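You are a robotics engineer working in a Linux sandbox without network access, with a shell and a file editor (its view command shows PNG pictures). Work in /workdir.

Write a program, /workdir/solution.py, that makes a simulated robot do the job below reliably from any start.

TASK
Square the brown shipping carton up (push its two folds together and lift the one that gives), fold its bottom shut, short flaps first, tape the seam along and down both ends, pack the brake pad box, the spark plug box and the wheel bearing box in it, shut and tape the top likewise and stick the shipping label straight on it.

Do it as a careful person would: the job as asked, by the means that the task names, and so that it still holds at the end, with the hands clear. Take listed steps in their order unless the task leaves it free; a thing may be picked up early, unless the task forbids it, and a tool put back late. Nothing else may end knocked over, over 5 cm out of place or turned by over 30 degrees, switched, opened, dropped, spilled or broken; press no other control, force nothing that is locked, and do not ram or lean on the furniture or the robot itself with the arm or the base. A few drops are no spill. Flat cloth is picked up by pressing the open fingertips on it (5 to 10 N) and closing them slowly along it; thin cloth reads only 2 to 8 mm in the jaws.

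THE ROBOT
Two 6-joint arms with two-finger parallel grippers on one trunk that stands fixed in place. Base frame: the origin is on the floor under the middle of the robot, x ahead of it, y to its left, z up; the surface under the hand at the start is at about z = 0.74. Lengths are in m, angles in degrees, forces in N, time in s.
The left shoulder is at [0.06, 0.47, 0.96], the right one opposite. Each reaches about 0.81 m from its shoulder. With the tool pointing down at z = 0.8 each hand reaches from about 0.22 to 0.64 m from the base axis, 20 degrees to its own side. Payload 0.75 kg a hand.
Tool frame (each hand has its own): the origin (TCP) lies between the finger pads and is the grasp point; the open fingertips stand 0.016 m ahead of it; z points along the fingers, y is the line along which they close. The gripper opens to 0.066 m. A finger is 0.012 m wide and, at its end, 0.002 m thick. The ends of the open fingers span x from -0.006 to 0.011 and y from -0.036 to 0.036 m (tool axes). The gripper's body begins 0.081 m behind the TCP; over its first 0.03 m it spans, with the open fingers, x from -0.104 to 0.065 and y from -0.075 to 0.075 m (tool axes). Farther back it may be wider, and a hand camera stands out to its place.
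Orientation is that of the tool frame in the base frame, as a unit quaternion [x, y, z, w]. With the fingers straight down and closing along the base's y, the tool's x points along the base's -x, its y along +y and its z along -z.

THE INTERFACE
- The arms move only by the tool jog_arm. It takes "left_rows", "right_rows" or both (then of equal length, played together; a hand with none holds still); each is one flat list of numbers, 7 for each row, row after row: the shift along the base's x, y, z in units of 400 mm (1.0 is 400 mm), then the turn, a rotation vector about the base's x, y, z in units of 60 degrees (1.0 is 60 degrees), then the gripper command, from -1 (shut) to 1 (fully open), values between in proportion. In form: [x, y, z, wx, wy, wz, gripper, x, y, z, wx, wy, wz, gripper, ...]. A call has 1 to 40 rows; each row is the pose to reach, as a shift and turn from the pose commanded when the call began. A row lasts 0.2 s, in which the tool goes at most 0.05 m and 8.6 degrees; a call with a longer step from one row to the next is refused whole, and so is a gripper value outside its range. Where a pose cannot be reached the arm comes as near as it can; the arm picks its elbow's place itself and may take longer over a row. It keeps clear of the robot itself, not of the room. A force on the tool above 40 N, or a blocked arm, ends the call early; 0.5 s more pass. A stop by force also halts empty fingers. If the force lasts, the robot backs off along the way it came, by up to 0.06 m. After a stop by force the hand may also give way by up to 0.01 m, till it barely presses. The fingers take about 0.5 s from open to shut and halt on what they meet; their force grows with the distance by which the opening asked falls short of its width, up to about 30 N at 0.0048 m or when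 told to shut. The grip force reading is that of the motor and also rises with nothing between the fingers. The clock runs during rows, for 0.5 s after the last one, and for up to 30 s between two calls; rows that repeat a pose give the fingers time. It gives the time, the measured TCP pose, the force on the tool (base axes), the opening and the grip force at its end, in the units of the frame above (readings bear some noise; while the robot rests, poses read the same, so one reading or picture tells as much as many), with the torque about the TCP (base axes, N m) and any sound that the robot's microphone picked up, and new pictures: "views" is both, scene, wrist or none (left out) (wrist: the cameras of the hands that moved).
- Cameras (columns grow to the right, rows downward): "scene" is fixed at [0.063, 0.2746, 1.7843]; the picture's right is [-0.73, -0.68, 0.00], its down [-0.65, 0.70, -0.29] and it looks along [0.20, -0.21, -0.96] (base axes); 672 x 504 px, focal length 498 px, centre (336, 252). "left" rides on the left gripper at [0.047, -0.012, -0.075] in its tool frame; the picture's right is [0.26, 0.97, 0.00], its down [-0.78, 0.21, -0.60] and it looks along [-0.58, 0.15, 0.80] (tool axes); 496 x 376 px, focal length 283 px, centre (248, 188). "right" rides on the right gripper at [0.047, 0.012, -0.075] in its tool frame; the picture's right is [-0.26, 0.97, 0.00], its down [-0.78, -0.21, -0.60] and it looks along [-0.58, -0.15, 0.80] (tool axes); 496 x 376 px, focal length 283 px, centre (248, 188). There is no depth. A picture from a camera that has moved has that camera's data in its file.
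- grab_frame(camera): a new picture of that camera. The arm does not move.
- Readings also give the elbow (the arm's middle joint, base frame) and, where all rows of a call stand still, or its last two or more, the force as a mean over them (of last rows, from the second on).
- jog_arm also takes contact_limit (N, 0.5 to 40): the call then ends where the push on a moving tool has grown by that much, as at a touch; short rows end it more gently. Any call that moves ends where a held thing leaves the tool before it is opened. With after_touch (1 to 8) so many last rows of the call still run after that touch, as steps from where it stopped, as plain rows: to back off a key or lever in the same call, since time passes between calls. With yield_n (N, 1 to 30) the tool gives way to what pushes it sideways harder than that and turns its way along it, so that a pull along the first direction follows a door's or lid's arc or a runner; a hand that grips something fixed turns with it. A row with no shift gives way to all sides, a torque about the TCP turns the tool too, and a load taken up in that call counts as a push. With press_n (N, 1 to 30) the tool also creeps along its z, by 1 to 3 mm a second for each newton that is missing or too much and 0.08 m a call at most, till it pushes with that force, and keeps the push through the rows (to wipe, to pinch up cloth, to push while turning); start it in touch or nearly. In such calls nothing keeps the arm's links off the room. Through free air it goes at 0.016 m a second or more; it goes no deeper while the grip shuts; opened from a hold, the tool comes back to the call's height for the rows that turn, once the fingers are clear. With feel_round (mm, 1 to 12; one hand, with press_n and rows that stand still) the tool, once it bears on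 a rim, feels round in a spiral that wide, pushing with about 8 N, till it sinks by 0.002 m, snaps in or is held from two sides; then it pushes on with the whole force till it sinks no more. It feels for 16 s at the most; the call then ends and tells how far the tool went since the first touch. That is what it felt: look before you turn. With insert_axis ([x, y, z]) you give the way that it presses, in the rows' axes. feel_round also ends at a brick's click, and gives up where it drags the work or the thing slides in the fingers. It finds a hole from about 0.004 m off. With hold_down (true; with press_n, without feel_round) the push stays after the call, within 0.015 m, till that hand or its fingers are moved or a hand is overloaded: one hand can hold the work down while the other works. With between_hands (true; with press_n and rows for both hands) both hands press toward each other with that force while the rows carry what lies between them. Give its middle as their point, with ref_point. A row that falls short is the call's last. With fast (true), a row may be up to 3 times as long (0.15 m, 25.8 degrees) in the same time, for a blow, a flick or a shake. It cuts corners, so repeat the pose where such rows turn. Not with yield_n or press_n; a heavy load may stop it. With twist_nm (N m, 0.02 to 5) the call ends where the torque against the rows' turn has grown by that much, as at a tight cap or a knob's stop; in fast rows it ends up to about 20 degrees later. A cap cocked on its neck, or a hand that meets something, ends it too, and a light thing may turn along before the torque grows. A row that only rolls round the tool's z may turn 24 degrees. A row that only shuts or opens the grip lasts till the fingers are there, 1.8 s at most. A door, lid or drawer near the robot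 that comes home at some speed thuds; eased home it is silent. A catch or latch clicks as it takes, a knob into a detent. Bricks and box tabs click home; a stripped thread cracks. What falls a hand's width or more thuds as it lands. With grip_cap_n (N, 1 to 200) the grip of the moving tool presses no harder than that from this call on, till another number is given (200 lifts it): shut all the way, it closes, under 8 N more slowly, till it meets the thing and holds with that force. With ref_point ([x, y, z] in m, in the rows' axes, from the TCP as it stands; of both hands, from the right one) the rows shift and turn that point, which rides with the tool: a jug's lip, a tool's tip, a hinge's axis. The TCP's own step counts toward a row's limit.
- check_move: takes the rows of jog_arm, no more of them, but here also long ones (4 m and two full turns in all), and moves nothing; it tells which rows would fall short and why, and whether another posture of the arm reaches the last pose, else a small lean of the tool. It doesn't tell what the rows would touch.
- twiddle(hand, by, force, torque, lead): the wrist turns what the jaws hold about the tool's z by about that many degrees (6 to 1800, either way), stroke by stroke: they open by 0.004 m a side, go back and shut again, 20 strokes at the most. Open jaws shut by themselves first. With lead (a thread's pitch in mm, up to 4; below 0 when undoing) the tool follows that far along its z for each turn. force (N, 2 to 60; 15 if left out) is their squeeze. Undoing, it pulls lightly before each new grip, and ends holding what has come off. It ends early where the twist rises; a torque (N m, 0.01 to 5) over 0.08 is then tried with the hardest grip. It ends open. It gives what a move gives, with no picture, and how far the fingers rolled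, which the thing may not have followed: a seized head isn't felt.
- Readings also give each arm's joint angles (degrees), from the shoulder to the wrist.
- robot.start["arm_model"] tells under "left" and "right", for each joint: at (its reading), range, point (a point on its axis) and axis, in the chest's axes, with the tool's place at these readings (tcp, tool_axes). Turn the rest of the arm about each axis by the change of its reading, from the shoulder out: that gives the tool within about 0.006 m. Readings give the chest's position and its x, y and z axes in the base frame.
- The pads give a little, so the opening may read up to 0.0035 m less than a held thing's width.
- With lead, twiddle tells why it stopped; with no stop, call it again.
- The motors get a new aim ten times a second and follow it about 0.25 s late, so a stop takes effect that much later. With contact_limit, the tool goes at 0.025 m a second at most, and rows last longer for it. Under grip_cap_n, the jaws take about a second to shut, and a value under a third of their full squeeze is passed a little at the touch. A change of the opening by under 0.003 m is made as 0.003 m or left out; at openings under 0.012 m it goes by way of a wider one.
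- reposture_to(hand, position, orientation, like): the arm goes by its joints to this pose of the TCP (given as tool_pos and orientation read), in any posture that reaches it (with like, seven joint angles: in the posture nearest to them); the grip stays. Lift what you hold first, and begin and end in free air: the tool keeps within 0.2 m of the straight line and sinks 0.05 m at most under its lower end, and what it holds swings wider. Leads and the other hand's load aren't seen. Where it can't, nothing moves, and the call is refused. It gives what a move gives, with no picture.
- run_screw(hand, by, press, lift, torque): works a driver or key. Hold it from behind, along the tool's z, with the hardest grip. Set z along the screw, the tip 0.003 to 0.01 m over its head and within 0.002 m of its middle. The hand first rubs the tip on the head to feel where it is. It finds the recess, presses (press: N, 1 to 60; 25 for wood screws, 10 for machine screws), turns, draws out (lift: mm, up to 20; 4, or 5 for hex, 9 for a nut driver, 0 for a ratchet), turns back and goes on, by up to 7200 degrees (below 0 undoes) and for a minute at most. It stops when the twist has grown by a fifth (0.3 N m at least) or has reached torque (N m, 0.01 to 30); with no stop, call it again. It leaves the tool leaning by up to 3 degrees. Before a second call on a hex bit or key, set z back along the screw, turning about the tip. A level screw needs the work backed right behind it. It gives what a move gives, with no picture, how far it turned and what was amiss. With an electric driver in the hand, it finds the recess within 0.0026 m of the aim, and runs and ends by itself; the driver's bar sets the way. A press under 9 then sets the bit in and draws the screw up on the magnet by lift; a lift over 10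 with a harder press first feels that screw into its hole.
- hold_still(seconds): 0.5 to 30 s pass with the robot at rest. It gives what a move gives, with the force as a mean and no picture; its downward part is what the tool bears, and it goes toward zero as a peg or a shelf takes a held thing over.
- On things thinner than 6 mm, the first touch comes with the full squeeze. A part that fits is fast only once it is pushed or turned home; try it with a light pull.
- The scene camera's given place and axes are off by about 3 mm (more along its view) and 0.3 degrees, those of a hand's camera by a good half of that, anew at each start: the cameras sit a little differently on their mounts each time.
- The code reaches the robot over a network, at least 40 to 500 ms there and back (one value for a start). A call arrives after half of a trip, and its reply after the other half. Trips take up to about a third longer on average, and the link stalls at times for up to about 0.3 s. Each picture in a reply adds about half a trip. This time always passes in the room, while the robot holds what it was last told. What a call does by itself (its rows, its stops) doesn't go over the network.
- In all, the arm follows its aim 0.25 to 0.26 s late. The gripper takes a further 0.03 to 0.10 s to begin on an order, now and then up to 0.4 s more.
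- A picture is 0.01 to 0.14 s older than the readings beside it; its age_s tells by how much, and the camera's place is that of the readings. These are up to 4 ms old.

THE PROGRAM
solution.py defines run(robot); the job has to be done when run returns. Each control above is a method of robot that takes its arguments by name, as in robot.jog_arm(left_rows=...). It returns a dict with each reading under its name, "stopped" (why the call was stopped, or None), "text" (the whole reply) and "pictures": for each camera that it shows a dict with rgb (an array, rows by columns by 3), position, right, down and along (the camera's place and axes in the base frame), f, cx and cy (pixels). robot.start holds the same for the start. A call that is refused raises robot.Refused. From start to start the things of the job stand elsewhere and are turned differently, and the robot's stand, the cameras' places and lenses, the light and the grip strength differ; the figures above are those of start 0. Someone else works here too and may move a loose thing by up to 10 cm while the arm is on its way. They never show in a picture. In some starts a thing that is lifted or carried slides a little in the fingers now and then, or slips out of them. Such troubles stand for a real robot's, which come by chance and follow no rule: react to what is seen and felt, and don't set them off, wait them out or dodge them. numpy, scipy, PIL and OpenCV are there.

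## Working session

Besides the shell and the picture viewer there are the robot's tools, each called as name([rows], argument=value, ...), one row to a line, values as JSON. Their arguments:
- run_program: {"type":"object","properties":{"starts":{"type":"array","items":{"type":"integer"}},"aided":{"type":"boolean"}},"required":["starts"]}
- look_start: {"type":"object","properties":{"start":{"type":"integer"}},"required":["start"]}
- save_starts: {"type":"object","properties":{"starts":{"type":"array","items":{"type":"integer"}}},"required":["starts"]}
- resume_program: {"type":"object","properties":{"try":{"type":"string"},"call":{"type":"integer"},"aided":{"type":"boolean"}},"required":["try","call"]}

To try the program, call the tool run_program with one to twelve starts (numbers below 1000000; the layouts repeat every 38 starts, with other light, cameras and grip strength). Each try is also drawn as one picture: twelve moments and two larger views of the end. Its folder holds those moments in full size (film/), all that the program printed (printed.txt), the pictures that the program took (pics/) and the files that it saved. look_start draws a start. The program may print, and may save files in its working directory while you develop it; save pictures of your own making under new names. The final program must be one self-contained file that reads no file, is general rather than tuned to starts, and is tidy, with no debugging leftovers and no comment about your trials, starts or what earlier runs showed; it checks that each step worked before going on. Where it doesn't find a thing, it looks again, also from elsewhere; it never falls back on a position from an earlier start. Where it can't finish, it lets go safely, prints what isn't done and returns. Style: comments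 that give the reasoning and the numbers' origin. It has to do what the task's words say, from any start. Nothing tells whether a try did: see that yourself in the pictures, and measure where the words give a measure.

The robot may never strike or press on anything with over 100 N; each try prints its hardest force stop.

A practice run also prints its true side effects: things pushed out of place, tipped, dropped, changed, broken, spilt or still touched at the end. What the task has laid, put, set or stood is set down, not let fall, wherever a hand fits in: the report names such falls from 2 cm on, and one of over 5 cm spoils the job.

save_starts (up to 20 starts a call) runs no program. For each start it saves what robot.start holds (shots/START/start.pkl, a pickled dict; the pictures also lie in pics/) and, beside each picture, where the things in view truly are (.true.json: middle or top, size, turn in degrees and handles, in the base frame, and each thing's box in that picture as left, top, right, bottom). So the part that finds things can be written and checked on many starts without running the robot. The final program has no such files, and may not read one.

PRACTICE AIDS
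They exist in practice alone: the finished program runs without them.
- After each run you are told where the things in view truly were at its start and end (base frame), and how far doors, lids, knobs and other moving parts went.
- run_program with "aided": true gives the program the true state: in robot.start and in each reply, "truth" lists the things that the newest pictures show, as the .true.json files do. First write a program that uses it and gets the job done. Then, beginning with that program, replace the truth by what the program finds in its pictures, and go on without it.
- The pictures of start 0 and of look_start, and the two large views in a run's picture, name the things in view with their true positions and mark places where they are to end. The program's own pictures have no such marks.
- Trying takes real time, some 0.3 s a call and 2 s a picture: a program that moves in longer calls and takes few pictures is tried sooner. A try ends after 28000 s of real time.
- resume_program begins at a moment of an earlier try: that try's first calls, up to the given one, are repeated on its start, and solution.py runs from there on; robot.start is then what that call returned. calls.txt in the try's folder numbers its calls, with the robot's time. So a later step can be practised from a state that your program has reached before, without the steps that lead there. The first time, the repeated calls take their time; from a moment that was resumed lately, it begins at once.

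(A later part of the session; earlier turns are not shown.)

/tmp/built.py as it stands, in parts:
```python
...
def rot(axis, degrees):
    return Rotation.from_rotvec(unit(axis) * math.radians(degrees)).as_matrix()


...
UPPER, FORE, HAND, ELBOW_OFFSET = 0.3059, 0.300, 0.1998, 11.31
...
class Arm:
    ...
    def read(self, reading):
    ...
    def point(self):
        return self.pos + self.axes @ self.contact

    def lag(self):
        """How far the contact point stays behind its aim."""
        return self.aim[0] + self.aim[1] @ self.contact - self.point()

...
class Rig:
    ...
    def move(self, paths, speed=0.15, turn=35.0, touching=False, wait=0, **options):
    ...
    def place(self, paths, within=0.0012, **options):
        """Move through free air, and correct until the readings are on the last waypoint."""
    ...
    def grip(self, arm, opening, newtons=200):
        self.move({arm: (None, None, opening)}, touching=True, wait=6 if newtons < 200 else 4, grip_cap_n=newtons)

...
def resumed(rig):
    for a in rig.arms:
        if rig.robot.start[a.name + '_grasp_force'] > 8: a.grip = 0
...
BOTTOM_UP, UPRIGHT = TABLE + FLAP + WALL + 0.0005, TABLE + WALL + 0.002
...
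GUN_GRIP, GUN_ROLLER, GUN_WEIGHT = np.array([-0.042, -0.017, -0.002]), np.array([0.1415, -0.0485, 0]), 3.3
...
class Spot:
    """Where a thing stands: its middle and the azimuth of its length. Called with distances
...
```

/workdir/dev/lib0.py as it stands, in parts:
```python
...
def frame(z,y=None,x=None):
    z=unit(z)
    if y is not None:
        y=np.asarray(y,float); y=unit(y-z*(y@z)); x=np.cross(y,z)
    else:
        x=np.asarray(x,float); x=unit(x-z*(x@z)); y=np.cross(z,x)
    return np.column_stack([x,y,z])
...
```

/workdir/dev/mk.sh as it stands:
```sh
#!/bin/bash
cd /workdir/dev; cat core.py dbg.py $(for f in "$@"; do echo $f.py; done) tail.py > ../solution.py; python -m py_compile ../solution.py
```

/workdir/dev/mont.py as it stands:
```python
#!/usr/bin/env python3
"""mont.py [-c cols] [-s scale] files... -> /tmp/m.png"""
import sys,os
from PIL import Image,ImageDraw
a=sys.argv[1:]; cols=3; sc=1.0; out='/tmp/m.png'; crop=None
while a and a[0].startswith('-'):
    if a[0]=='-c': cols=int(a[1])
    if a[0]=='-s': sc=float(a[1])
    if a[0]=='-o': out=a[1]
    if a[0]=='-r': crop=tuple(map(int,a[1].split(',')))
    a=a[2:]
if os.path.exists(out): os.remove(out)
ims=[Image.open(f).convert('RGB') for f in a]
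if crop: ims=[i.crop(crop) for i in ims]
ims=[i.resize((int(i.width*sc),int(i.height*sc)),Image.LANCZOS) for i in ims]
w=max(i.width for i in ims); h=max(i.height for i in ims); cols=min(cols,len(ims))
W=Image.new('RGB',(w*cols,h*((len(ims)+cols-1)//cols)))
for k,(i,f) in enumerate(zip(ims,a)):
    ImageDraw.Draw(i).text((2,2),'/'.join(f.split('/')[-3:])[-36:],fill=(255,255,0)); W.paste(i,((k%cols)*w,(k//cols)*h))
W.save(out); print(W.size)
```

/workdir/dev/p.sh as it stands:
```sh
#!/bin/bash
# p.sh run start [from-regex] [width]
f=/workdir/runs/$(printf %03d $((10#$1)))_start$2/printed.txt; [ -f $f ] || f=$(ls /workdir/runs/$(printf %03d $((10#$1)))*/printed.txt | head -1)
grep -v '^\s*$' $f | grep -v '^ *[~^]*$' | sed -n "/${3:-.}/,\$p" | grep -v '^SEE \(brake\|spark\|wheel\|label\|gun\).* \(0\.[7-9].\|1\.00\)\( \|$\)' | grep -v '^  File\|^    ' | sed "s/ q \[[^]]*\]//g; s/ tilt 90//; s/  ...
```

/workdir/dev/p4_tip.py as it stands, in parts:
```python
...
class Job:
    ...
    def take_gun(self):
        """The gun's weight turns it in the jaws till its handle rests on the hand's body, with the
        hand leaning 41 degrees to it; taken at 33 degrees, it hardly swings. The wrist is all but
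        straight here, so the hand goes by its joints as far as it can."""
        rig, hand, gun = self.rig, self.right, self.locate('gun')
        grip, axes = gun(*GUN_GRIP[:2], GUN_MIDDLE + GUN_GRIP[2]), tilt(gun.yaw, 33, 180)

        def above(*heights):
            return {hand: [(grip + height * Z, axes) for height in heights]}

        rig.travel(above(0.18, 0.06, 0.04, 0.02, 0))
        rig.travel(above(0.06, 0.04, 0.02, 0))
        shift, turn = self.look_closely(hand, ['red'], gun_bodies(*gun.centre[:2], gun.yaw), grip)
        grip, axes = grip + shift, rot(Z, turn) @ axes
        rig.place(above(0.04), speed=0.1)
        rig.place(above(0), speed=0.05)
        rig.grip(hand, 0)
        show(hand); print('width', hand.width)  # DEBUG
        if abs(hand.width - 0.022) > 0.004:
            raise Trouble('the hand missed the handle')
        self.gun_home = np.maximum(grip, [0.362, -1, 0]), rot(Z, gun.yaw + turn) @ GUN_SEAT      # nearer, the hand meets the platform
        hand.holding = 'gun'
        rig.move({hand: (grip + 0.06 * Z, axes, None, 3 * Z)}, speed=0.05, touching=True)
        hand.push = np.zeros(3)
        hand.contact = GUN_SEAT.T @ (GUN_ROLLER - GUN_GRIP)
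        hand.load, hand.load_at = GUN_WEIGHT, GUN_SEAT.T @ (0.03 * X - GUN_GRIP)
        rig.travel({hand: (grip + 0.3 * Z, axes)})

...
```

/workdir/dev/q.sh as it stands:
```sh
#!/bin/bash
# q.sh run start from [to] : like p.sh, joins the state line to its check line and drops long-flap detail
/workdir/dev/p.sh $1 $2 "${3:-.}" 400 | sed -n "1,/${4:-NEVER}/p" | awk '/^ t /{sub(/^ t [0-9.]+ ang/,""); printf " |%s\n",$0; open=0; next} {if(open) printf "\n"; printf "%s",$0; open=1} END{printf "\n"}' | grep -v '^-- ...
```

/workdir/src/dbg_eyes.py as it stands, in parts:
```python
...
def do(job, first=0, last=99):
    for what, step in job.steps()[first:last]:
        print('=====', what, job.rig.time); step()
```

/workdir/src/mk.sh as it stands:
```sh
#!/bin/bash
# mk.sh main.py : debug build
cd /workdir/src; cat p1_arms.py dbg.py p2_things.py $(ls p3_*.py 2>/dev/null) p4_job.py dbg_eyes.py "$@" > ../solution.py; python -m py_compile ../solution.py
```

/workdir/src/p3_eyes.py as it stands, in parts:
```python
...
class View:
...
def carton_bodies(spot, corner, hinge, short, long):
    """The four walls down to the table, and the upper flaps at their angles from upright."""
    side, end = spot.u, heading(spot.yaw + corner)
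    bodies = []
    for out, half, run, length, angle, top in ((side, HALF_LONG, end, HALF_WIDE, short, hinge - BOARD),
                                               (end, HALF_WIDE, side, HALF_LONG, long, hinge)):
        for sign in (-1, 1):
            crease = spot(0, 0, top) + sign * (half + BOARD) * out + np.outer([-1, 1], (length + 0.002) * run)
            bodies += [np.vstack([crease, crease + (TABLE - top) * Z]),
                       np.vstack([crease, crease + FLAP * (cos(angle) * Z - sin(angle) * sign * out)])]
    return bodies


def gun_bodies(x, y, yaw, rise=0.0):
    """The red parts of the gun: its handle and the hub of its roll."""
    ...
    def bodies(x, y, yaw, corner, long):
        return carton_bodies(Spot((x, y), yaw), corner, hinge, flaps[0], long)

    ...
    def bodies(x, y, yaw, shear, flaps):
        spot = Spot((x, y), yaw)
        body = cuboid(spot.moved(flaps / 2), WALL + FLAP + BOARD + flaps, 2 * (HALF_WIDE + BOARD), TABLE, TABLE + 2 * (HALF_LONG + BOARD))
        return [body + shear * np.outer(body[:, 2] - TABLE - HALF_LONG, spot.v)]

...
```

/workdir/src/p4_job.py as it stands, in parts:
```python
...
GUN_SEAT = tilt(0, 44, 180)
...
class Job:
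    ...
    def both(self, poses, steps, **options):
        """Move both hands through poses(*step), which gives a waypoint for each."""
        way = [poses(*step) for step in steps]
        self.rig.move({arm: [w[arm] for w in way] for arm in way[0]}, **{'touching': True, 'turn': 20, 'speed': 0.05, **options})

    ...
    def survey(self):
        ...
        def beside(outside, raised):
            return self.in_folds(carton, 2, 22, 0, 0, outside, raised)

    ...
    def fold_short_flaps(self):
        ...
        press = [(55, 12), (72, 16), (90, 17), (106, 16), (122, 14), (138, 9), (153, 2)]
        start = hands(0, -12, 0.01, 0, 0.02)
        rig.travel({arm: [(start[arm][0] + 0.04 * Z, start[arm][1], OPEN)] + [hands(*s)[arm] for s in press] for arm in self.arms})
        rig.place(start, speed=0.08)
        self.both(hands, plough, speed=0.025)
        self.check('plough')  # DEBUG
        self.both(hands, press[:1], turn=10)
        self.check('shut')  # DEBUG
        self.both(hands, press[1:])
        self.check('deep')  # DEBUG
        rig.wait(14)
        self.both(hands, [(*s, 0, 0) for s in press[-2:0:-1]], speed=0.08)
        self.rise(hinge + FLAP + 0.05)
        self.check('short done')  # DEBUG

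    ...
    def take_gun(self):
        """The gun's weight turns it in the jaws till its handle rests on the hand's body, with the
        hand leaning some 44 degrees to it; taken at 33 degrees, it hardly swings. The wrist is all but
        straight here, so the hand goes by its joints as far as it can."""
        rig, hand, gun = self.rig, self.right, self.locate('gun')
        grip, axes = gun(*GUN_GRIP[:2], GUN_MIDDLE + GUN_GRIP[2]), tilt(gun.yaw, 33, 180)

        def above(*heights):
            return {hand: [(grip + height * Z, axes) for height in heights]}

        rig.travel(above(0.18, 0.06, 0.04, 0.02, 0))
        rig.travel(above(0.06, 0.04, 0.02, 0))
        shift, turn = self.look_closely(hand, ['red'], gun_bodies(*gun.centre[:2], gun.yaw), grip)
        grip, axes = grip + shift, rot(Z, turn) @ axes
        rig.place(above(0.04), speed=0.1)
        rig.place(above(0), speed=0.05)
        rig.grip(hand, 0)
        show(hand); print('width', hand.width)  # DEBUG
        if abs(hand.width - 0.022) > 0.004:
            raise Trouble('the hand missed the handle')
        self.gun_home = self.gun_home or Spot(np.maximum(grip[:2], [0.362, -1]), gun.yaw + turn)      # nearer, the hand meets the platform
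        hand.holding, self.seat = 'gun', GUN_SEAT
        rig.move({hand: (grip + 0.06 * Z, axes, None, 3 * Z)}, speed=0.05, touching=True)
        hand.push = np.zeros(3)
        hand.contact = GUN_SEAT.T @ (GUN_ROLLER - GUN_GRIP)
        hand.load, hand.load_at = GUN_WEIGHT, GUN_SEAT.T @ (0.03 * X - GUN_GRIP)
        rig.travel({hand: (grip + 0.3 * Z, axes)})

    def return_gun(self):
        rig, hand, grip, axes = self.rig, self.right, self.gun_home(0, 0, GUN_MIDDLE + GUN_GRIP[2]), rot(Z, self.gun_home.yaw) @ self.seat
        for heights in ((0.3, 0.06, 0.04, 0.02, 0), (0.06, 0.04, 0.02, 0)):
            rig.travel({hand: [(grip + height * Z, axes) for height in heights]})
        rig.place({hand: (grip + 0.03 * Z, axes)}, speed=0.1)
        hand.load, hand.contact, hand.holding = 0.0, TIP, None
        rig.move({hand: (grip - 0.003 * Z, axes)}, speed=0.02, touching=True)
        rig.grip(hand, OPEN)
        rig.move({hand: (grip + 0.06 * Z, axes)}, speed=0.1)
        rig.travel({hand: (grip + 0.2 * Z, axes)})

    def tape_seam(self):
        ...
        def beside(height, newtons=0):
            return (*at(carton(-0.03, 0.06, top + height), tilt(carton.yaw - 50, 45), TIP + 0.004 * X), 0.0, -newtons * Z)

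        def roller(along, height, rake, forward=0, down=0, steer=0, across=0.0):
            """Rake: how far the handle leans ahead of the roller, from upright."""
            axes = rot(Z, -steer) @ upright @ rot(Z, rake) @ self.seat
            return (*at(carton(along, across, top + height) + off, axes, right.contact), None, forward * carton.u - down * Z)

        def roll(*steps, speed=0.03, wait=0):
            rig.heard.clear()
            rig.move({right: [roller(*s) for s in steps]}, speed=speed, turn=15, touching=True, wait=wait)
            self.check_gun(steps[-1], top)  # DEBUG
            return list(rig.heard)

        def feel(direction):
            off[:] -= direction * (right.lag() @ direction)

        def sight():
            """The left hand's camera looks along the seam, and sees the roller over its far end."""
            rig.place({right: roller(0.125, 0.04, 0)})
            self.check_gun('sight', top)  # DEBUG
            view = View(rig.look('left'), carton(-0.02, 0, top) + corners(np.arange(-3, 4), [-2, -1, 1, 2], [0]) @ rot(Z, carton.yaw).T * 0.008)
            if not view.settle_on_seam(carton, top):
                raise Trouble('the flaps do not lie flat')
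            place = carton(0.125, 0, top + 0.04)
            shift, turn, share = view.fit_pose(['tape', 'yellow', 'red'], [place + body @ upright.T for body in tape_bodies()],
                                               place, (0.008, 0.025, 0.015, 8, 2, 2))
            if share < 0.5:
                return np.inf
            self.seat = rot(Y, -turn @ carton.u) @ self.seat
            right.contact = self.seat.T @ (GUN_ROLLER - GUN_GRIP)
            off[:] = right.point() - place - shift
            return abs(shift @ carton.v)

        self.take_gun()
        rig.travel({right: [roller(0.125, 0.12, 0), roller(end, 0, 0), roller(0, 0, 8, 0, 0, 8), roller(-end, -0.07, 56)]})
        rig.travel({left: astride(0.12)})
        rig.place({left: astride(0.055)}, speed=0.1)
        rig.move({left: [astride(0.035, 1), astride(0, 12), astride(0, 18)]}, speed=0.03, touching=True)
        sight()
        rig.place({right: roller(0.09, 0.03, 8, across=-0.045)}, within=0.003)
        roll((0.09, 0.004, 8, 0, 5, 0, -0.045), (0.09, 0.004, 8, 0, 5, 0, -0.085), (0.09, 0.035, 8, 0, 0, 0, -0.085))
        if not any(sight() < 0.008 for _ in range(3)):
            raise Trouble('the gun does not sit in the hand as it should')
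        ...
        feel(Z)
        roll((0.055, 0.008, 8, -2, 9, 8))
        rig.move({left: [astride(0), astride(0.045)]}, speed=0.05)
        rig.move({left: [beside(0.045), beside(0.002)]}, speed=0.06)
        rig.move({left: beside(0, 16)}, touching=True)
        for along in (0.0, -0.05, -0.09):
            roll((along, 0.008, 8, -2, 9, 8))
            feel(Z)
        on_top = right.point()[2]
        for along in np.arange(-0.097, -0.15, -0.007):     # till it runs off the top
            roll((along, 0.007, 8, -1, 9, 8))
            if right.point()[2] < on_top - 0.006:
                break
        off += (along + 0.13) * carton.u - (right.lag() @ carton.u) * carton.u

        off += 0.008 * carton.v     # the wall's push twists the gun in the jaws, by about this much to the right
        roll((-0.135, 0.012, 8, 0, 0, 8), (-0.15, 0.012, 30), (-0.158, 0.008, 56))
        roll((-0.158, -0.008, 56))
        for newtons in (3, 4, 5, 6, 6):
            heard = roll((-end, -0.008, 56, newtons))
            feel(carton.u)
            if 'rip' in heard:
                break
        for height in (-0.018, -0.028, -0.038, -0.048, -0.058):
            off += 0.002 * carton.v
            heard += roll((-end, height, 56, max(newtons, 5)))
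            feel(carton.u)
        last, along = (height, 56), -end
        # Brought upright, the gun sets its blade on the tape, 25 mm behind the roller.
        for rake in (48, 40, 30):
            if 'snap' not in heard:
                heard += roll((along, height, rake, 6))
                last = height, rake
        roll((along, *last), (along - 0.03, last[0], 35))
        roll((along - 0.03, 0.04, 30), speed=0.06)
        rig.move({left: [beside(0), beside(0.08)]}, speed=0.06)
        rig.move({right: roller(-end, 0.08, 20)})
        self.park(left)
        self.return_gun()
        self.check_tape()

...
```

```bash
cd /workdir && W=150 dev/q.sh 089 7 "tape the bottom" | grep -v CLIP
```

```text
===== tape the bottom 324.8
SEE carton (.3429,-.0006,-21.8) .84 corner 86.6
close [0. 15. -7.] [.7 2.3 3.1] .68
 r [0 -1 0] F [0 -1 5]
width .0219
-- sight | rol 124 0 41 | F -1 -1 -7 | TRUE 111 -8 51 psi -2 hv -22 t94 box 11 3 w21.9 
seam [1. 3. 0.] [-2.1 .9 2.8] [.5 .21]
close [-16. 1. 14.] [5.6 10.3 1.6] .77
-- 90 35 8 0 0 0 -85 | rol 106 -76 23 | F -3 -8 -8 | TRUE 90 -90 29 psi 6 hv -95 t91 w21.9 
-- sight | rol 138 9 20 | F 8 12 1 | TRUE 122 -4 28 psi -2 hv -8 t91 box 11 3 w21.9 
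seam [2. 4. 0.] [-2.7 1. 2.2] [.51 .21]
close [-2. -4. -7.] [.8 4.2 3.7] .84
-- 136 -47 0 -3 | rol 147 13 -59 | F 7 4 -6 | TRUE 139 2 -52 psi -1 hv -7 t93 w21.9 
-- 136 -45 0 -5 | rol 142 14 -57 | F 5 -1 -8 | TRUE 140 3 -50 psi 1 hv -6 t93 w22.1 
-- 136 -43 0 -6 | rol 135 17 -53 | F 4 -2 -8 | TRUE 139 6 -48 psi 2 hv -3 t92 w22.6 r
-- 115 28 8 0 0 8 | rol 129 14 18 | F 5 11 1 | TRUE 113 -1 20 psi 6 hv -7 t91 w21.8 rr
-- 85 8 8 -2 9 8 | rol 96 21 7 | F 4 5 10 | TRUE 77 -2 9 psi 5 hv -2 t90 w21.9 r
-- 55 8 8 -2 9 8 | rol 63 17 7 | F 2 6 8 | TRUE 40 -6 10 psi 4 hv 0 t88 w21.9 r
-- 0 8 8 -2 9 8 | rol 6 18 8 | F 3 6 6 | TRUE -17 -7 9 psi 3 hv 2 t87 w21.9 rr
-- -50 8 8 -2 9 8 | rol -42 17 8 | F 2 4 6 | TRUE -65 -11 9 psi 4 hv 0 t87 w21.9 rr
-- -90 8 8 -2 9 8 | rol -85 16 9 | F 3 -7 1 | TRUE -111 -12 10 psi 3 hv 0 t86 w21.9 r
-- -97 7 8 -1 9 8 | rol -86 16 9 | F 2 -5 1 | TRUE -111 -13 10 psi 4 hv 1 t86 w21.9 
-- -104 7 8 -1 9 8 | rol -93 16 9 | F 1 -5 1 | TRUE -117 -10 9 psi 4 hv 0 t87 w21.9 
-- -111 7 8 -1 9 8 | rol -109 11 -3 | F 0 -1 -4 | TRUE -134 -11 -3 psi 4 hv 1 t86 w21.9 
-- -158 8 56 | rol -139 25 17 | F 7 -8 -6 | TRUE -145 0 -2 psi 52 hv 5 t87 w21.9 
-- -158 -8 56 | rol -140 26 2 | F 0 1 0 | TRUE -146 3 -16 psi 52 hv 5 t88 w21.9 
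-- -136 -8 56 3 | rol -115 27 -6 | F -9 9 -4 | TRUE -136 -11 -36 psi 46 hv 11 t88 w23.1 
-- -136 -8 56 4 | rol -114 26 -5 | F -10 9 -4 | TRUE -134 -9 -36 psi 46 hv 10 t88 w23.1 
-- -136 -8 56 5 | rol -112 26 -5 | F -10 9 -3 | TRUE -137 -9 -39 psi 45 hv 10 t89 w23.5 r
-- -136 -18 56 5 | rol -111 27 -10 | F -6 2 -1 | TRUE -137 -12 -45 psi 44 hv 11 t89 w23.6 r
-- -136 -28 56 5 | rol -109 30 -18 | F -6 1 -1 | TRUE -137 -11 -53 psi 44 hv 14 t90 w23.8 
-- -136 -38 56 5 | rol -109 32 -28 | F -7 1 -1 | TRUE -136 -13 -62 psi 44 hv 16 t90 w23.8 
-- -136 -48 56 5 | rol -109 34 -37 | F -7 0 -1 | TRUE -137 -12 -72 psi 44 hv 16 t90 w23.8 s
-- -136 -58 56 5 | rol -110 39 -42 | F -8 1 2 | TRUE -136 -9 -77 psi 44 hv 19 t90 w23.8 
-- -166 -58 35 | rol -138 35 -54 | F -4 8 -5 | TRUE -173 -8 -74 psi 25 hv 19 t88 w23.3 
-- -166 40 30 | rol -138 34 42 | F 2 -5 -9 | TRUE -176 -5 26 psi 20 hv 17 t88 w23.1 
SEE carton (.3482,-.0023,-22.0) .82 corner 87.1
strip 1
strip 1
===== turn the carton over 546.9
on end [.321 .004 -23.288 -.057 .024] .5833333333333334
strip .484
strip 1
fits .2823333333333333 .8130841121495327
-- clamped l [4 6 0] F [3 8 2] r [3 -3 -2] F [-6 -9 3] | 87.7 [.311, -.083, .878] -23 tilt 91 {backB 90, frontB 90, leftB 95, rightB 90} 
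-- turned l [4 4 0] F [3 5 1] r [7 -5 -2] F [-6 -8 4] | 87.7 [.349, -.075, .869] -38 tilt 88 {backB 90, frontB 90, leftB 94, rightB 90} 
-- quarter l [1 0 3] F [2 -1 -5] r [0 0 1] F [2 2 -4] | 87.7 [.354, -.078, .864] 86 tilt 92 {backB 90, frontB 90, leftB 94, rightB 90} 
on end [.399 .004 -4.049 .039 -.007] .8716577540106952
strip .992
strip .436
fits .8646844919786096 .21640097799511002
-- clamped l [6 6 -1] F [-1 9 2] r [3 -6 -2] F [-2 -9 1] | 87.7 [.352, -.085, .864] 81 tilt 92 {backB 90, frontB 90, leftB 94, rightB 90} 
-- turned l [1 1 1] F [0 9 1] r [4 -6 -4] F [-1 -6 3] | 87.7 [.356, -.076, .792] 166 tilt 85 {backB 90, frontB 90, frontT 8, leftB 92, rightB 90} 
-- quarter l [2 -1 3] F [4 -2 -5] r [0 -1 -3] F [2 3 -5] | 87.7 [.354, -.081, .792] 165 {backB 90, frontB 90, leftB 92, rightB 90} 
REMARK 634.1 ["right hand out of reach, approached as far as the arm can: row 11 (row 11: the arm cant take that pose from this posture; short by .013
on end [.339 .006 -14.006 -.051 .022] .5879120879120879
strip .308
strip .1
fits .18107692307692308 .07604938271604939
SEE carton (.3672,.0041,-14.2) .52 corner 89.9
Traceback (most recent call last):
<run_path>.Trouble: the carton does not stand as it should
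```

```bash
cd /workdir && for r in "084 14" "085 7" "086 7" "082 7" "081 14" "081 7"; do echo $r; W=150 dev/q.sh $r "tape the bottom" | grep -E '^close' | head -2; done; ls runs/089_start7/; dev/mont.py -c 3 -s 1 $(ls runs/089_start7/fit*.jpg | tail -9)
```

```text
084 14
close [-18. 6. -8.] [1.2 -4.4 -1.7] .79
close [5. 7. -0.] [6.7 2.1 1.5] .74
085 7
close [1. 15. -8.] [.4 .6 2.5] .7
close [-3. 4. 0.] [9.5 2.6 2.9] .63
086 7
close [1. 16. -9.] [.5 .7 2.6] .7
close [-18. -27. 0.] [-1.2 7.4 1.7] .62
082 7
081 14
close [-18. 6. -8.] [1. -4.5 -1.8] .78
081 7
close [1. 15. -8.] [.4 1. 2.9] .71
calls.txt
film
film.png
fit01.jpg
fit02.jpg
fit03.jpg
fit04.jpg
fit05.jpg
fit06.jpg
fit07.jpg
fit08.jpg
fit09.jpg
fit10.jpg
pics
printed.txt
solution.py
truths.pkl
(1488, 1128)
```

View /tmp/m.png

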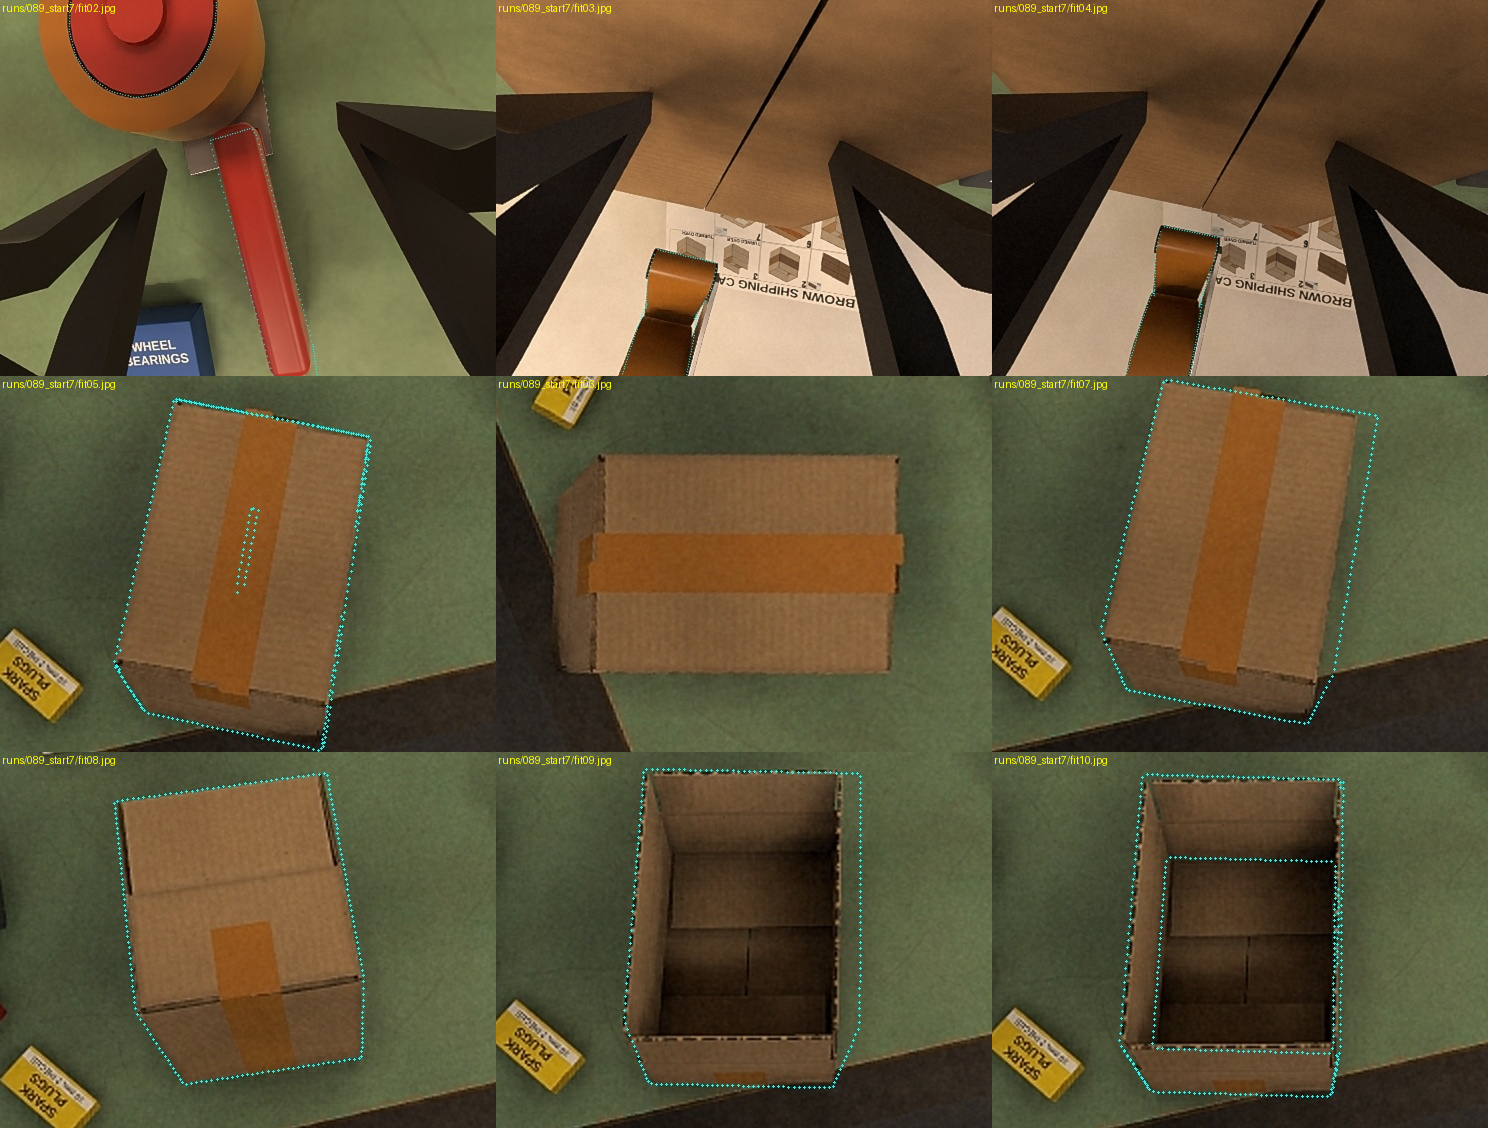

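```bash
cd /workdir
python - <<'E'
s=open('src/p4_job.py').read()
a=s.index("        on_top = right.point()[2]\n")
d=s.index("        rig.move({left: [beside(0), beside(0.08)]}")
new='''        on_top = right.point()[2]
        for along in np.arange(-0.097, -0.15, -0.007):     # till it runs off the top, with its axis at -0.13
            roll((along, 0.007, 8, -1, 9, 8))
            if right.point()[2] < on_top - 0.006:
                break
        feel(carton.u)
        off += (along + 0.13) * carton.u
        roll((-0.135, 0.012, 8, 0, 0, 8), (-0.15, 0.012, 30), (-0.158, 0.008, 58))

        # The wall's push twists the gun in the jaws: the roller goes down by 20 mm and to the right by 15.
        # Where the tape stays silent, the roller has missed its track.
        for aside, newtons in ((0.01, 5.5), (0.022, 6.5), (-0.002, 6.5), (0.01, 8)):
            heard = roll((-0.158, -0.004, 58, 0, 0, 0, aside))
            for height, push in ((-0.004, 3), (-0.004, 5), *((h, newtons) for h in np.arange(-0.004, -0.06, -0.009))):
                heard += roll((-end, height, 58, push, 0, 0, aside - 0.2 * height))
                feel(carton.u)
                if 'snap' in heard or height < (-0.03, -0.06, -0.04)[min(heard.count('rip'), 2)]:
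                    break
            if heard:
                break
            roll((-end, height, 58, 0, 0, 0, aside), (-0.158, height, 58, 0, 0, 0, aside))
        off += (aside - 0.2 * height) * carton.v
        # Brought upright, the gun sets its blade on the tape, 25 mm behind the roller.
        for rake in (58, 49, 40, 30):
            if 'snap' in heard:
                break
            heard += roll((-end, height, rake, 6))
        roll((-end, height, rake), (-end - 0.03, height, 35))
        roll((-end - 0.03, 0.04, 30), speed=0.06)
'''
s=s[:a]+new+s[d:]
s=s.replace("""        hand.holding, self.seat = 'gun', GUN_SEAT
""","""        hand.holding = 'gun'
""")
s=s.replace("""        hand.contact = GUN_SEAT.T @ (GUN_ROLLER - GUN_GRIP)
""","""        self.seat_gun(rot(Z, turn) @ GUN_SEAT)      # the hand is turned against its readings, and stays so
""")
s=s.replace("""            self.seat = rot(Y, -turn @ carton.u) @ self.seat
            right.contact = self.seat.T @ (GUN_ROLLER - GUN_GRIP)
""","""            self.seat_gun(rot(Y, -turn @ carton.u) @ self.seat)
""")
s=s.replace("""    def return_gun(self):
""","""    def seat_gun(self, seat):
        \"\"\"Seat is the hand's orientation, as it is read, in the gun's frame. Its errors arise at the wrist.\"\"\"
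        wrist = GUN_GRIP - HAND * GUN_SEAT[:, 2]
        self.seat, self.right.contact = seat, seat.T @ (GUN_ROLLER - wrist) - HAND * Z

    def return_gun(self):
""")
s=s.replace("Spot(np.maximum(grip[:2], [0.362, -1]), gun.yaw + turn)","Spot(np.maximum(grip[:2], [0.362, -1]), gun.yaw)")
s=s.replace("roller(-end, -0.07, 56)]","roller(-end, -0.06, 58)]")
open('src/p4_job.py','w').write(s)
s=open('src/p3_eyes.py').read()
s=s.replace("""    return bodies


def gun_bodies""","""    return bodies + [np.vstack(bodies[::2])] * (hinge == UPRIGHT)       # with its bottom shut, the table doesn't show inside


def gun_bodies""")
open('src/p3_eyes.py','w').write(s)
E
cat > /tmp/main.py <<'E'
@guarded
def run(robot):
    j = Job(robot); resumed(j.rig); j.survey(); j.carton = j.work; j.hinge = UPRIGHT
    do(j, 6, 14)
E
src/mk.sh /tmp/main.py; tail -3 runs/089_start7/calls.txt
```

```text
253 634.1 s jog_arm
254 643.5 s jog_arm
255 643.9 s grab_frame
```

resume_program(try="089_start7", call=255, aided=true)

```text
start 7: the program ran to its end; ended at 1183 s after 235 calls; force stops 0; side effects: none; picture: runs/090_start7/film.png
truly, at the start (base frame, m): brown shipping carton middle [0.458, 0.055, 0.742], turned -90.0 degrees; brake pad box middle [0.442, 0.303, 0.755], turned 40.0 degrees; brown shipping carton inside top [0.413, 0.055, 0.828], turned -90.0 degrees; spark plug box middle [0.332, 0.224, 0.752], turned 38.0 degrees; wheel bearing box middle [0.323, -0.34, 0.752], turned -84.0 degrees; shipping label middle [0.543, 0.305, 0.815], turned -90.0 degrees; brown shipping carton back bottom flap middle [0.364, -0.115, 0.752], turned to 0.0 degrees (shut 90.0, open 0.0); brown shipping carton back wall middle [0.458, -0.115, 0.752], turned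 to 178.0 degrees (shut 90.0, open 0.0); brown shipping carton front bottom flap middle [0.364, 0.055, 0.742], turned to 0.0 degrees (shut 90.0, open 0.0); brown shipping carton left bottom flap middle [0.368, 0.09, 0.749], turned to 0.0 degrees (shut 90.0, open 0.0); brown shipping carton left wall middle [0.458, 0.09, 0.749], turned to 2.0 degrees (shut 90.0, open 0.0); brown shipping carton back top flap middle [0.552, -0.115, 0.752], turned to 0.0 degrees (shut 90.0, open 0.0); label feeder middle [0.569, 0.305, 0.777], turned -90.0 degrees; brown shipping carton left top flap middle [0.548, 0.09, 0.749], turned to 0.0 degrees (shut 90.0, open 0.0); brown shipping carton front top flap middle [0.552, 0.055, 0.742], turned to 0.0 degrees (shut 90.0, open 0.0); red tape gun middle [0.482, -0.381, 0.769], turned 10.0 degrees
truly, at the end (base frame, m): brown shipping carton middle [0.332, -0.075, 0.792], turned 157.0 degrees; shipping label middle [0.543, 0.305, 0.815], turned -90.0 degrees
truly, parts that move: brown shipping carton back bottom flap turns from 90 (shut) to 0 (open) degrees: 0 at the start, 0 to 90.3 on the way, 90 at the end; brown shipping carton back wall turns from 90 (shut) to 0 (open) degrees: 178 at the start, 90.9 to 178 on the way, 90.9 at the end; brown shipping carton front bottom flap turns from 90 (shut) to 0 (open) degrees: 0 at the start, 0 to 90.3 on the way, 90 at the end; brown shipping carton left bottom flap turns from 90 (shut) to 0 (open) degrees: 0 at the start, 0 to 95.3 on the way, 91.5 at the end; brown shipping carton left wall turns from 90 (shut) to 0 (open) degrees: 2 at the start, 2 to 89.1 on the way, 89.1 at the end; brown shipping carton back top flap turns from 90 (shut) to 0 (open) degrees: 0 at the start, 0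 to 90.6 on the way, 90.6 at the end; brown shipping carton left top flap turns from 90 (shut) to 0 (open) degrees: 0 at the start, 0 to 139.1 on the way, 94.2 at the end; brown shipping carton front top flap turns from 90 (shut) to 0 (open) degrees: 0 at the start, -3.8 to 90.5 on the way, 90.3 at the end
```

```bash
cd /workdir && W=150 dev/q.sh 090 7 | grep -v CLIP
```

```text
SEE spark (.3250,.2222,40.9) .61 err -7 -2 3 
===== set it straight 643.5
SEE carton (.3757,.0051,-11.7) .85 corner 89.9
SEE carton (.3545,.0103,-21.6) .83 corner 90.1
===== pack the brake pad box 681
SEE carton (.3542,.0102,-21.6) .83 corner 90
grasp left .005 (.4274,.2933,40.6) -.012
close [7. 1. -0.] [1.1 -.1 -2.6] 1
brake pad box .0513
 l [0 -1 1] F [0 -1 0]
 l [1 -1 -1] F [0 1 1]
 l [1 -1 -3] F [1 0 3]
-- down l [1 -1 -3] F [1 0 3] r [0 0 0] F [-2 3 -3] | 87.7 [.331, -.07, .792] 158 {backB 90, frontB 90, leftB 92, rightB 90} [(brake, [.337, -.019, .7
-- packed l [0 0 0] F [0 0 -3] r [0 0 0] F [-2 2 -3] | 87.7 [.331, -.07, .792] 158 {backB 90, frontB 90, rightB 90} [(brake, [.335, -.023, .761], -22.
===== pack the spark plug box 729
SEE carton (.3544,.0101,-21.6) .84 corner 90.2
SEE spark (.3253,.2220,41.0) .63 err -7 -2 3 
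grasp left .03 (.3253,.2220,41.0) 0
close [8. -1. 2.] [1. 1.9 -5.3] .99
spark plug box .0432
 l [-1 0 -8] F [0 0 2]
 l [1 -1 -1] F [4 -8 -1]
 l [0 0 -7] F [0 -1 1]
-- down l [0 0 -7] F [0 -1 1] r [0 0 0] F [-2 2 -3] | 87.7 [.331, -.07, .792] 158 {backB 90, frontB 90, leftB 92, rightB 90} [(spark, [.363, .049, .76
-- packed l [0 0 0] F [0 0 -2] r [0 0 0] F [-2 2 -3] | 87.7 [.331, -.071, .792] 158 {backB 90, frontB 90, rightB 90} [(brake, [.335, -.024, .761], -22
===== pack the wheel bearing box 783
SEE carton (.3543,.0094,-21.4) .84 corner 90
grasp right .034 (.3200,-.3414,6.4) 0
close [6. -7. -2.] [-4. -1.5 2.1] .98
wheel bearing box .0539
 r [1 0 0] F [1 1 1]
 r [1 0 1] F [-5 -9 0]
 r [2 0 0] F [0 1 1]
-- down l [-1 -1 0] F [-1 -1 -2] r [2 0 0] F [0 1 1] | 87.7 [.331, -.071, .792] 158 {backB 90, frontB 90, leftB 92, rightB 90} [(wheel, [.366, .044, .
-- packed l [-1 -1 0] F [-1 -2 -2] r [0 0 0] F [0 2 -3] | 87.7 [.331, -.071, .792] 158 {backB 90, frontB 90, rightB 90} [(brake, [.335, -.024, .761], 
===== fold the tops short flaps 834.8
SEE carton (.3542,.0092,-21.5) .85 corner 90.2
-- plough l [-3 -2 -4] F [-4 8 3] r [2 -5 -6] F [9 8 4] | 87.7 [.331, -.071, .792] 158 {frontB 90, leftB 92, leftT 40, rightB 90, rightT 34} 
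-- shut l [5 -2 2] F [-2 -4 2] r [-6 5 -1] F [-2 -7 0] | 87.7 [.33, -.072, .792] 158 {backB 90, leftB 92, leftT 48, rightB 90, rightT 50} 
-- deep l [0 1 -3] F [1 4 3] r [-1 -1 -5] F [4 8 1] | 87.7 [.33, -.072, .792] 158 {backB 90, frontB 90, frontT -4, leftB 92, leftT 139, rightB 90, rig
-- short done l [0 0 0] F [0 -1 -2] r [0 0 0] F [-4 -5 -3] | 87.7 [.328, -.073, .792] 157 {backB 90, leftB 92, leftT 84, rightB 90, rightT 95} 
===== fold the tops long flaps 890.8
SEE carton (.3541,.0060,-22.7) .89 corner 91.1
-- (90, .06) l [6 3 2] F [1 0 6] r [1 -4 -1] F [-3 -4 6] | 89 [.328, -.072, .792] 158 {backB 90, backT 88, frontB 90, frontT 84, leftT 90, rightB 90, 
-- long done l [0 0 0] F [0 -1 -3] r [0 0 0] F [-1 0 -3] | 89 [.328, -.072, .792] 158 {backB 90, backT 52, frontB 90, frontT 49, leftT 88, rightB 90, 
===== tape the top 951.8
SEE carton (.3542,.0067,-22.2) .87 corner 89.8
close [1. 16. -8.] [.2 .4 2.5] .64
 r [0 -1 -1] F [0 0 1]
width .0219
-- sight | rol 127 2 40 | F 6 11 -2 | TRUE 132 -8 47 psi 1 hv -19 t92 box 9 2 w21.8 
seam [-0. -0. -0.] [-0. -.2 3.1] [.46 .12]
close [-3. -10. 10.] [3.6 -.6 3.2] .83
-- 90 35 8 0 0 0 -85 | rol 92 -52 33 | F 0 0 -8 | TRUE 95 -82 28 psi 8 hv -79 t90 w21.9 
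-- sight | rol 128 31 34 | F 6 9 -3 | TRUE 130 3 30 psi 0 hv 4 t90 box 9 4 w21.9 
seam [-0. 0. -0.] [-.1 -.2 3. ] [.47 .12]
close [12. -0. -6.] [2. 6.5 -1.5] .72
-- 136 -47 0 -3 | rol 128 28 -46 | F 8 9 -4 | TRUE 139 4 -50 psi 2 hv -1 t91 w21.9 
-- 136 -45 0 -5 | rol 121 27 -46 | F 5 1 -8 | TRUE 138 4 -51 psi 4 hv 0 t91 w22.1 
-- 136 -43 0 -6 | rol 114 29 -45 | F 5 1 -8 | TRUE 139 6 -52 psi 6 hv 2 t91 w22.8 r
-- 115 28 8 0 0 8 | rol 106 27 30 | F 4 11 -2 | TRUE 108 2 22 psi 8 hv -3 t91 w21.9 r
-- 85 8 8 -2 9 8 | rol 73 34 18 | F 2 4 9 | TRUE 72 1 9 psi 8 hv 3 t89 w21.8 rr
-- 55 8 8 -2 9 8 | rol 41 29 17 | F 3 8 6 | TRUE 37 -5 10 psi 7 hv 4 t88 w21.8 r
-- 0 8 8 -2 9 8 | rol -14 31 18 | F 2 6 5 | TRUE -17 -5 10 psi 7 hv 4 t87 w21.8 rr
-- -50 8 8 -2 9 8 | rol -63 28 19 | F 1 6 5 | TRUE -68 -9 10 psi 7 hv 3 t87 w21.8 r
-- -90 8 8 -2 9 8 | rol -103 29 20 | F 3 -5 2 | TRUE -109 -8 10 psi 7 hv 7 t86 w21.8 r
-- -97 7 8 -1 9 8 | rol -104 29 20 | F 2 -7 3 | TRUE -109 -8 9 psi 7 hv 6 t86 w21.8 
-- -104 7 8 -1 9 8 | rol -110 29 20 | F 2 -6 4 | TRUE -115 -8 9 psi 7 hv 6 t86 w21.8 
-- -111 7 8 -1 9 8 | rol -126 23 7 | F 0 -3 -3 | TRUE -133 -16 -2 psi 6 hv 7 t84 w21.9 
-- -158 8 58 | rol -155 30 27 | F 7 -9 -4 | TRUE -140 -20 20 psi 57 hv 8 t84 w21.8 
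-- -158 -4 58 0 0 0 10 | rol -154 42 18 | F 7 -10 -4 | TRUE -139 -8 10 psi 57 hv 20 t84 w21.8 
-- -136 -4 58 3 0 0 11 | rol -140 44 17 | F -11 9 -2 | TRUE -127 -10 7 psi 57 hv 17 t85 w21.9 
-- -136 -4 58 5 0 0 11 | rol -114 42 23 | F 6 -8 -3 | TRUE -104 -11 13 psi 58 hv 24 t84 w21.9 
-- -136 -4 58 6 0 0 11 | rol -81 43 21 | F -6 9 -2 | TRUE -69 -14 13 psi 59 hv 24 t84 w21.9 
-- -136 -13 58 6 0 0 13 | rol -48 46 19 | F -6 7 -1 | TRUE -35 -15 12 psi 60 hv 26 t84 w21.9 sr
-- -166 -13 35 | rol -71 51 19 | F -2 4 0 | TRUE -61 -9 12 psi 37 hv 22 t84 w21.9 r
-- -166 40 30 | rol -77 43 53 | F 0 1 -8 | TRUE -74 -8 43 psi 29 hv 20 t85 w21.8 
SEE carton (.3589,.0040,-22.4) .86 corner 90.1
strip 1
strip .132
Traceback (most recent call last):
<run_path>.Trouble: the tape does not reach down the near end
```

View /workdir/runs/090_start7/film.png

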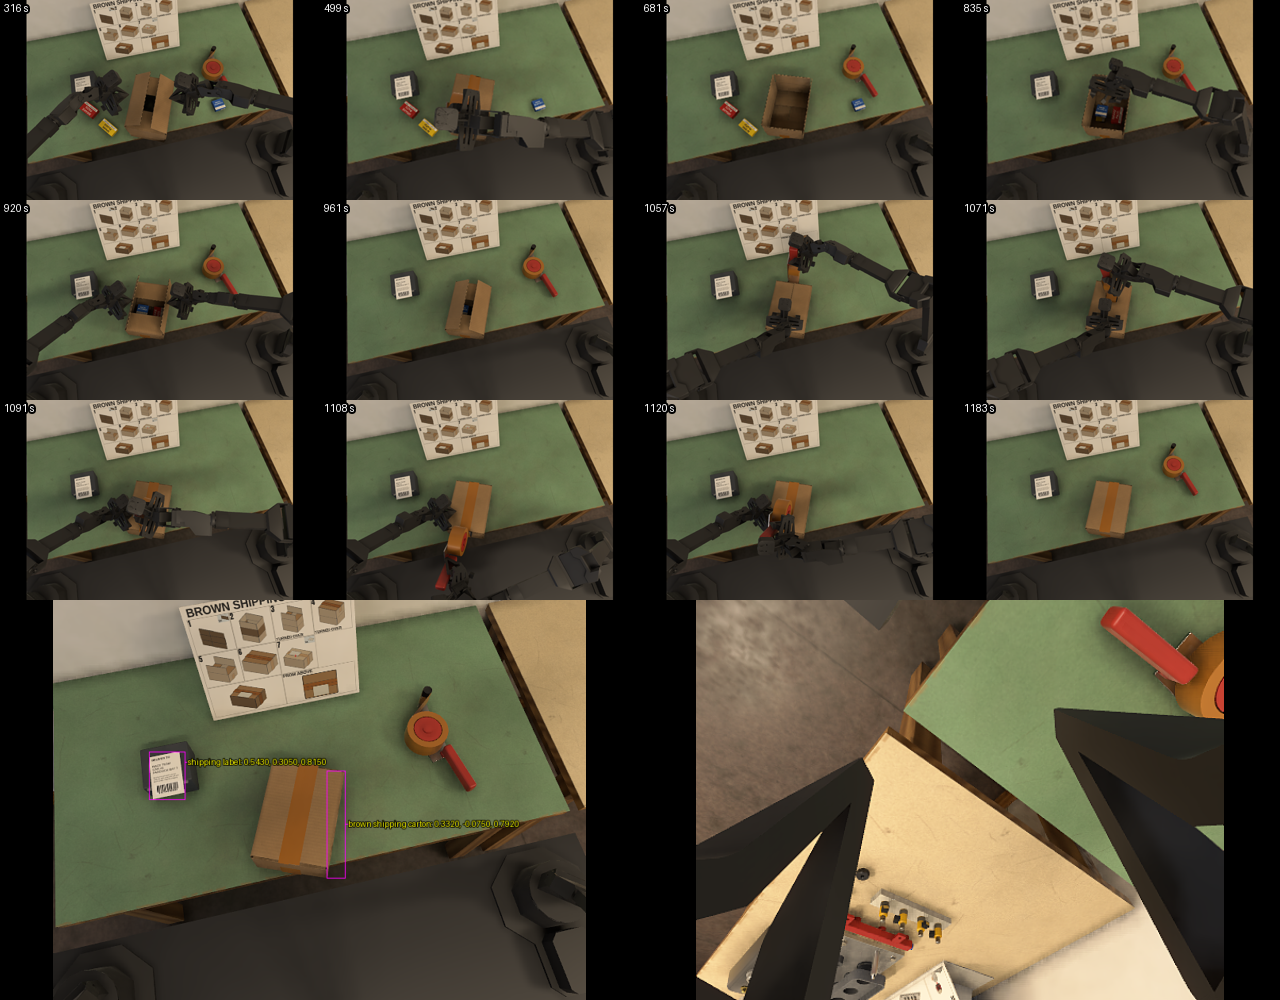

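```bash
cd /workdir
python - <<'E'
s=open('src/p4_job.py').read()
a=s.index("        roll((-0.135, 0.012, 8, 0, 0, 8), (-0.15, 0.012, 30), (-0.158, 0.008, 58))")
d=s.index("        # Brought upright, the gun sets")
new='''        roll((-0.135, 0.012, 8, 0, 0, 8), (-0.152, 0.012, 30), (-0.165, 0.008, 58))

        # The wall's push twists the gun in the jaws: the roller goes down by 20 mm and to the right by 15.
        # Where the tape stays silent, the roller has missed its track.
        high = -0.009
        for aside in (0.012, 0.012, 0.024, 0.0, 0.012):
            rig.place({right: roller(-0.165, high, 58, across=aside)}, within=0.002, speed=0.04)
            heard, along, height = [], -0.165, high
            while along < -0.105 and 'snap' not in heard and height > (-0.04, -0.062, -0.045)[min(heard.count('rip'), 2)]:
                heard += roll((along, height, 58, 5.5, 0, 0, aside + 0.2 * (high - height)))
                ahead = -right.lag() @ carton.u
                along, height = along + min(ahead, 0.01), height - 0.009 * (ahead < 0.004)
                if along + ahead > -0.095:      # it has run over the top instead
                    heard, high = [], high - 0.014
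                    break
            if heard:
                break
            roll((along, height, 58, 0, 0, 0, aside), (-0.165, height, 58, 0, 0, 0, aside))
        off += (aside + 0.2 * (high - height)) * carton.v + (along + end) * carton.u
        height += 0.009
'''
s=s[:a]+new+s[d:]
s=s.replace("""        self.both(hands, press[1:])
""","""        self.both(hands, press[1:] + [(*press[-1], 0, 7)])      # till the fingers' backs lie on the creases
""")
open('src/p4_job.py','w').write(s)
E
cat > /tmp/main.py <<'E'
@guarded
def run(robot):
    j = Job(robot); resumed(j.rig); j.survey = lambda: None; j.carton = j.work = Spot((0.35, 0.005), -21); j.hinge = UPRIGHT
    do(j, 10, 14)
E
src/mk.sh /tmp/main.py; grep -n ' 83[0-9]\.' runs/090_start7/calls.txt
```

```text
343:343 831.3 s jog_arm
344:344 834.8 s jog_arm
345:345 835.2 s grab_frame
```

```bash
cd /workdir && sed -i "s/while along < -0.105 and 'snap' not in heard/while 'snap' not in heard/" src/p4_job.py && src/mk.sh /tmp/main.py
```

```text
(no output)
```

resume_program(try="090_start7", call=344, aided=true)

```text
start 7: the program ran to its end; ended at 1061 s after 94 calls; force stops 0; side effects: sp carton back top is still touched; sp carton front top is still touched; sp gun is still touched; picture: runs/091_start7/film.png
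truly, at the start (base frame, m): brown shipping carton middle [0.458, 0.055, 0.742], turned -90.0 degrees; brake pad box middle [0.442, 0.303, 0.755], turned 40.0 degrees; brown shipping carton inside top [0.413, 0.055, 0.828], turned -90.0 degrees; spark plug box middle [0.332, 0.224, 0.752], turned 38.0 degrees; wheel bearing box middle [0.323, -0.34, 0.752], turned -84.0 degrees; shipping label middle [0.543, 0.305, 0.815], turned -90.0 degrees; brown shipping carton back bottom flap middle [0.364, -0.115, 0.752], turned to 0.0 degrees (shut 90.0, open 0.0); brown shipping carton back wall middle [0.458, -0.115, 0.752], turned to 178.0 degrees (shut 90.0, open 0.0); brown shipping carton front bottom flap middle [0.364, 0.055, 0.742], turned to 0.0 degrees (shut 90.0, open 0.0); brown shipping carton left bottom flap middle [0.368, 0.09, 0.749], turned to 0.0 degrees (shut 90.0, open 0.0); brown shipping carton left wall middle [0.458, 0.09, 0.749], turned to 2.0 degrees (shut 90.0, open 0.0); brown shipping carton back top flap middle [0.552, -0.115, 0.752], turned to 0.0 degrees (shut 90.0, open 0.0); label feeder middle [0.569, 0.305, 0.777], turned -90.0 degrees; brown shipping carton left top flap middle [0.548, 0.09, 0.749], turned to 0.0 degrees (shut 90.0, open 0.0); brown shipping carton front top flap middle [0.552, 0.055, 0.742], turned to 0.0 degrees (shut 90.0, open 0.0); red tape gun middle [0.482, -0.381, 0.769], turned 10.0 degrees
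truly, at the end (base frame, m): brown shipping carton middle [0.328, -0.078, 0.792], turned 156.0 degrees; shipping label middle [0.543, 0.305, 0.815], turned -90.0 degrees; brown shipping carton right top flap middle [0.289, 0.036, 0.836], turned to 94.4 degrees (shut 90.0, open 0.0); brown shipping carton back top flap middle [0.376, 0.044, 0.843], turned to 90.4 degrees (shut 90.0, open 0.0); brown shipping carton front top flap middle [0.346, -0.038, 0.843], turned to 89.6 degrees (shut 90.0, open 0.0); brown shipping carton right wall middle [0.25, 0.052, 0.792], turned to 87.9 degrees (shut 90.0, open 0.0); brown shipping carton back wall middle [0.393, 0.083, 0.792], turned to 92.1 degrees (shut 90.0, open 0.0); red tape gun middle [0.536, -0.106, 0.895], turned -153.0 degrees; brown shipping carton left top flap middle [0.432, -0.03, 0.838], turned to 91.3 degrees (shut 90.0, open 0.0); leaflet middle [0.812, -0.03, 0.873], turned -90.0 degrees; label feeder middle [0.569, 0.305, 0.777], turned -90.0 degrees
truly, parts that move: brown shipping carton back bottom flap turns from 90 (shut) to 0 (open) degrees: 0 at the start, 0 to 90.2 on the way, 90 at the end; brown shipping carton back wall turns from 90 (shut) to 0 (open) degrees: 178 at the start, 92.1 to 178 on the way, 92.1 at the end; brown shipping carton front bottom flap turns from 90 (shut) to 0 (open) degrees: 0 at the start, 0 to 90.1 on the way, 90 at the end; brown shipping carton left bottom flap turns from 90 (shut) to 0 (open) degrees: 0 at the start, 0 to 92.4 on the way, 91.5 at the end; brown shipping carton left wall turns from 90 (shut) to 0 (open) degrees: 2 at the start, 2 to 87.9 on the way, 87.9 at the end; brown shipping carton back top flap turns from 90 (shut) to 0 (open) degrees: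 0 at the start, 0 to 90.4 on the way, 90.4 at the end; brown shipping carton left top flap turns from 90 (shut) to 0 (open) degrees: 0 at the start, 0 to 148 on the way, 91.3 at the end; brown shipping carton front top flap turns from 90 (shut) to 0 (open) degrees: 0 at the start, -5.1 to 89.7 on the way, 89.6 at the end
```

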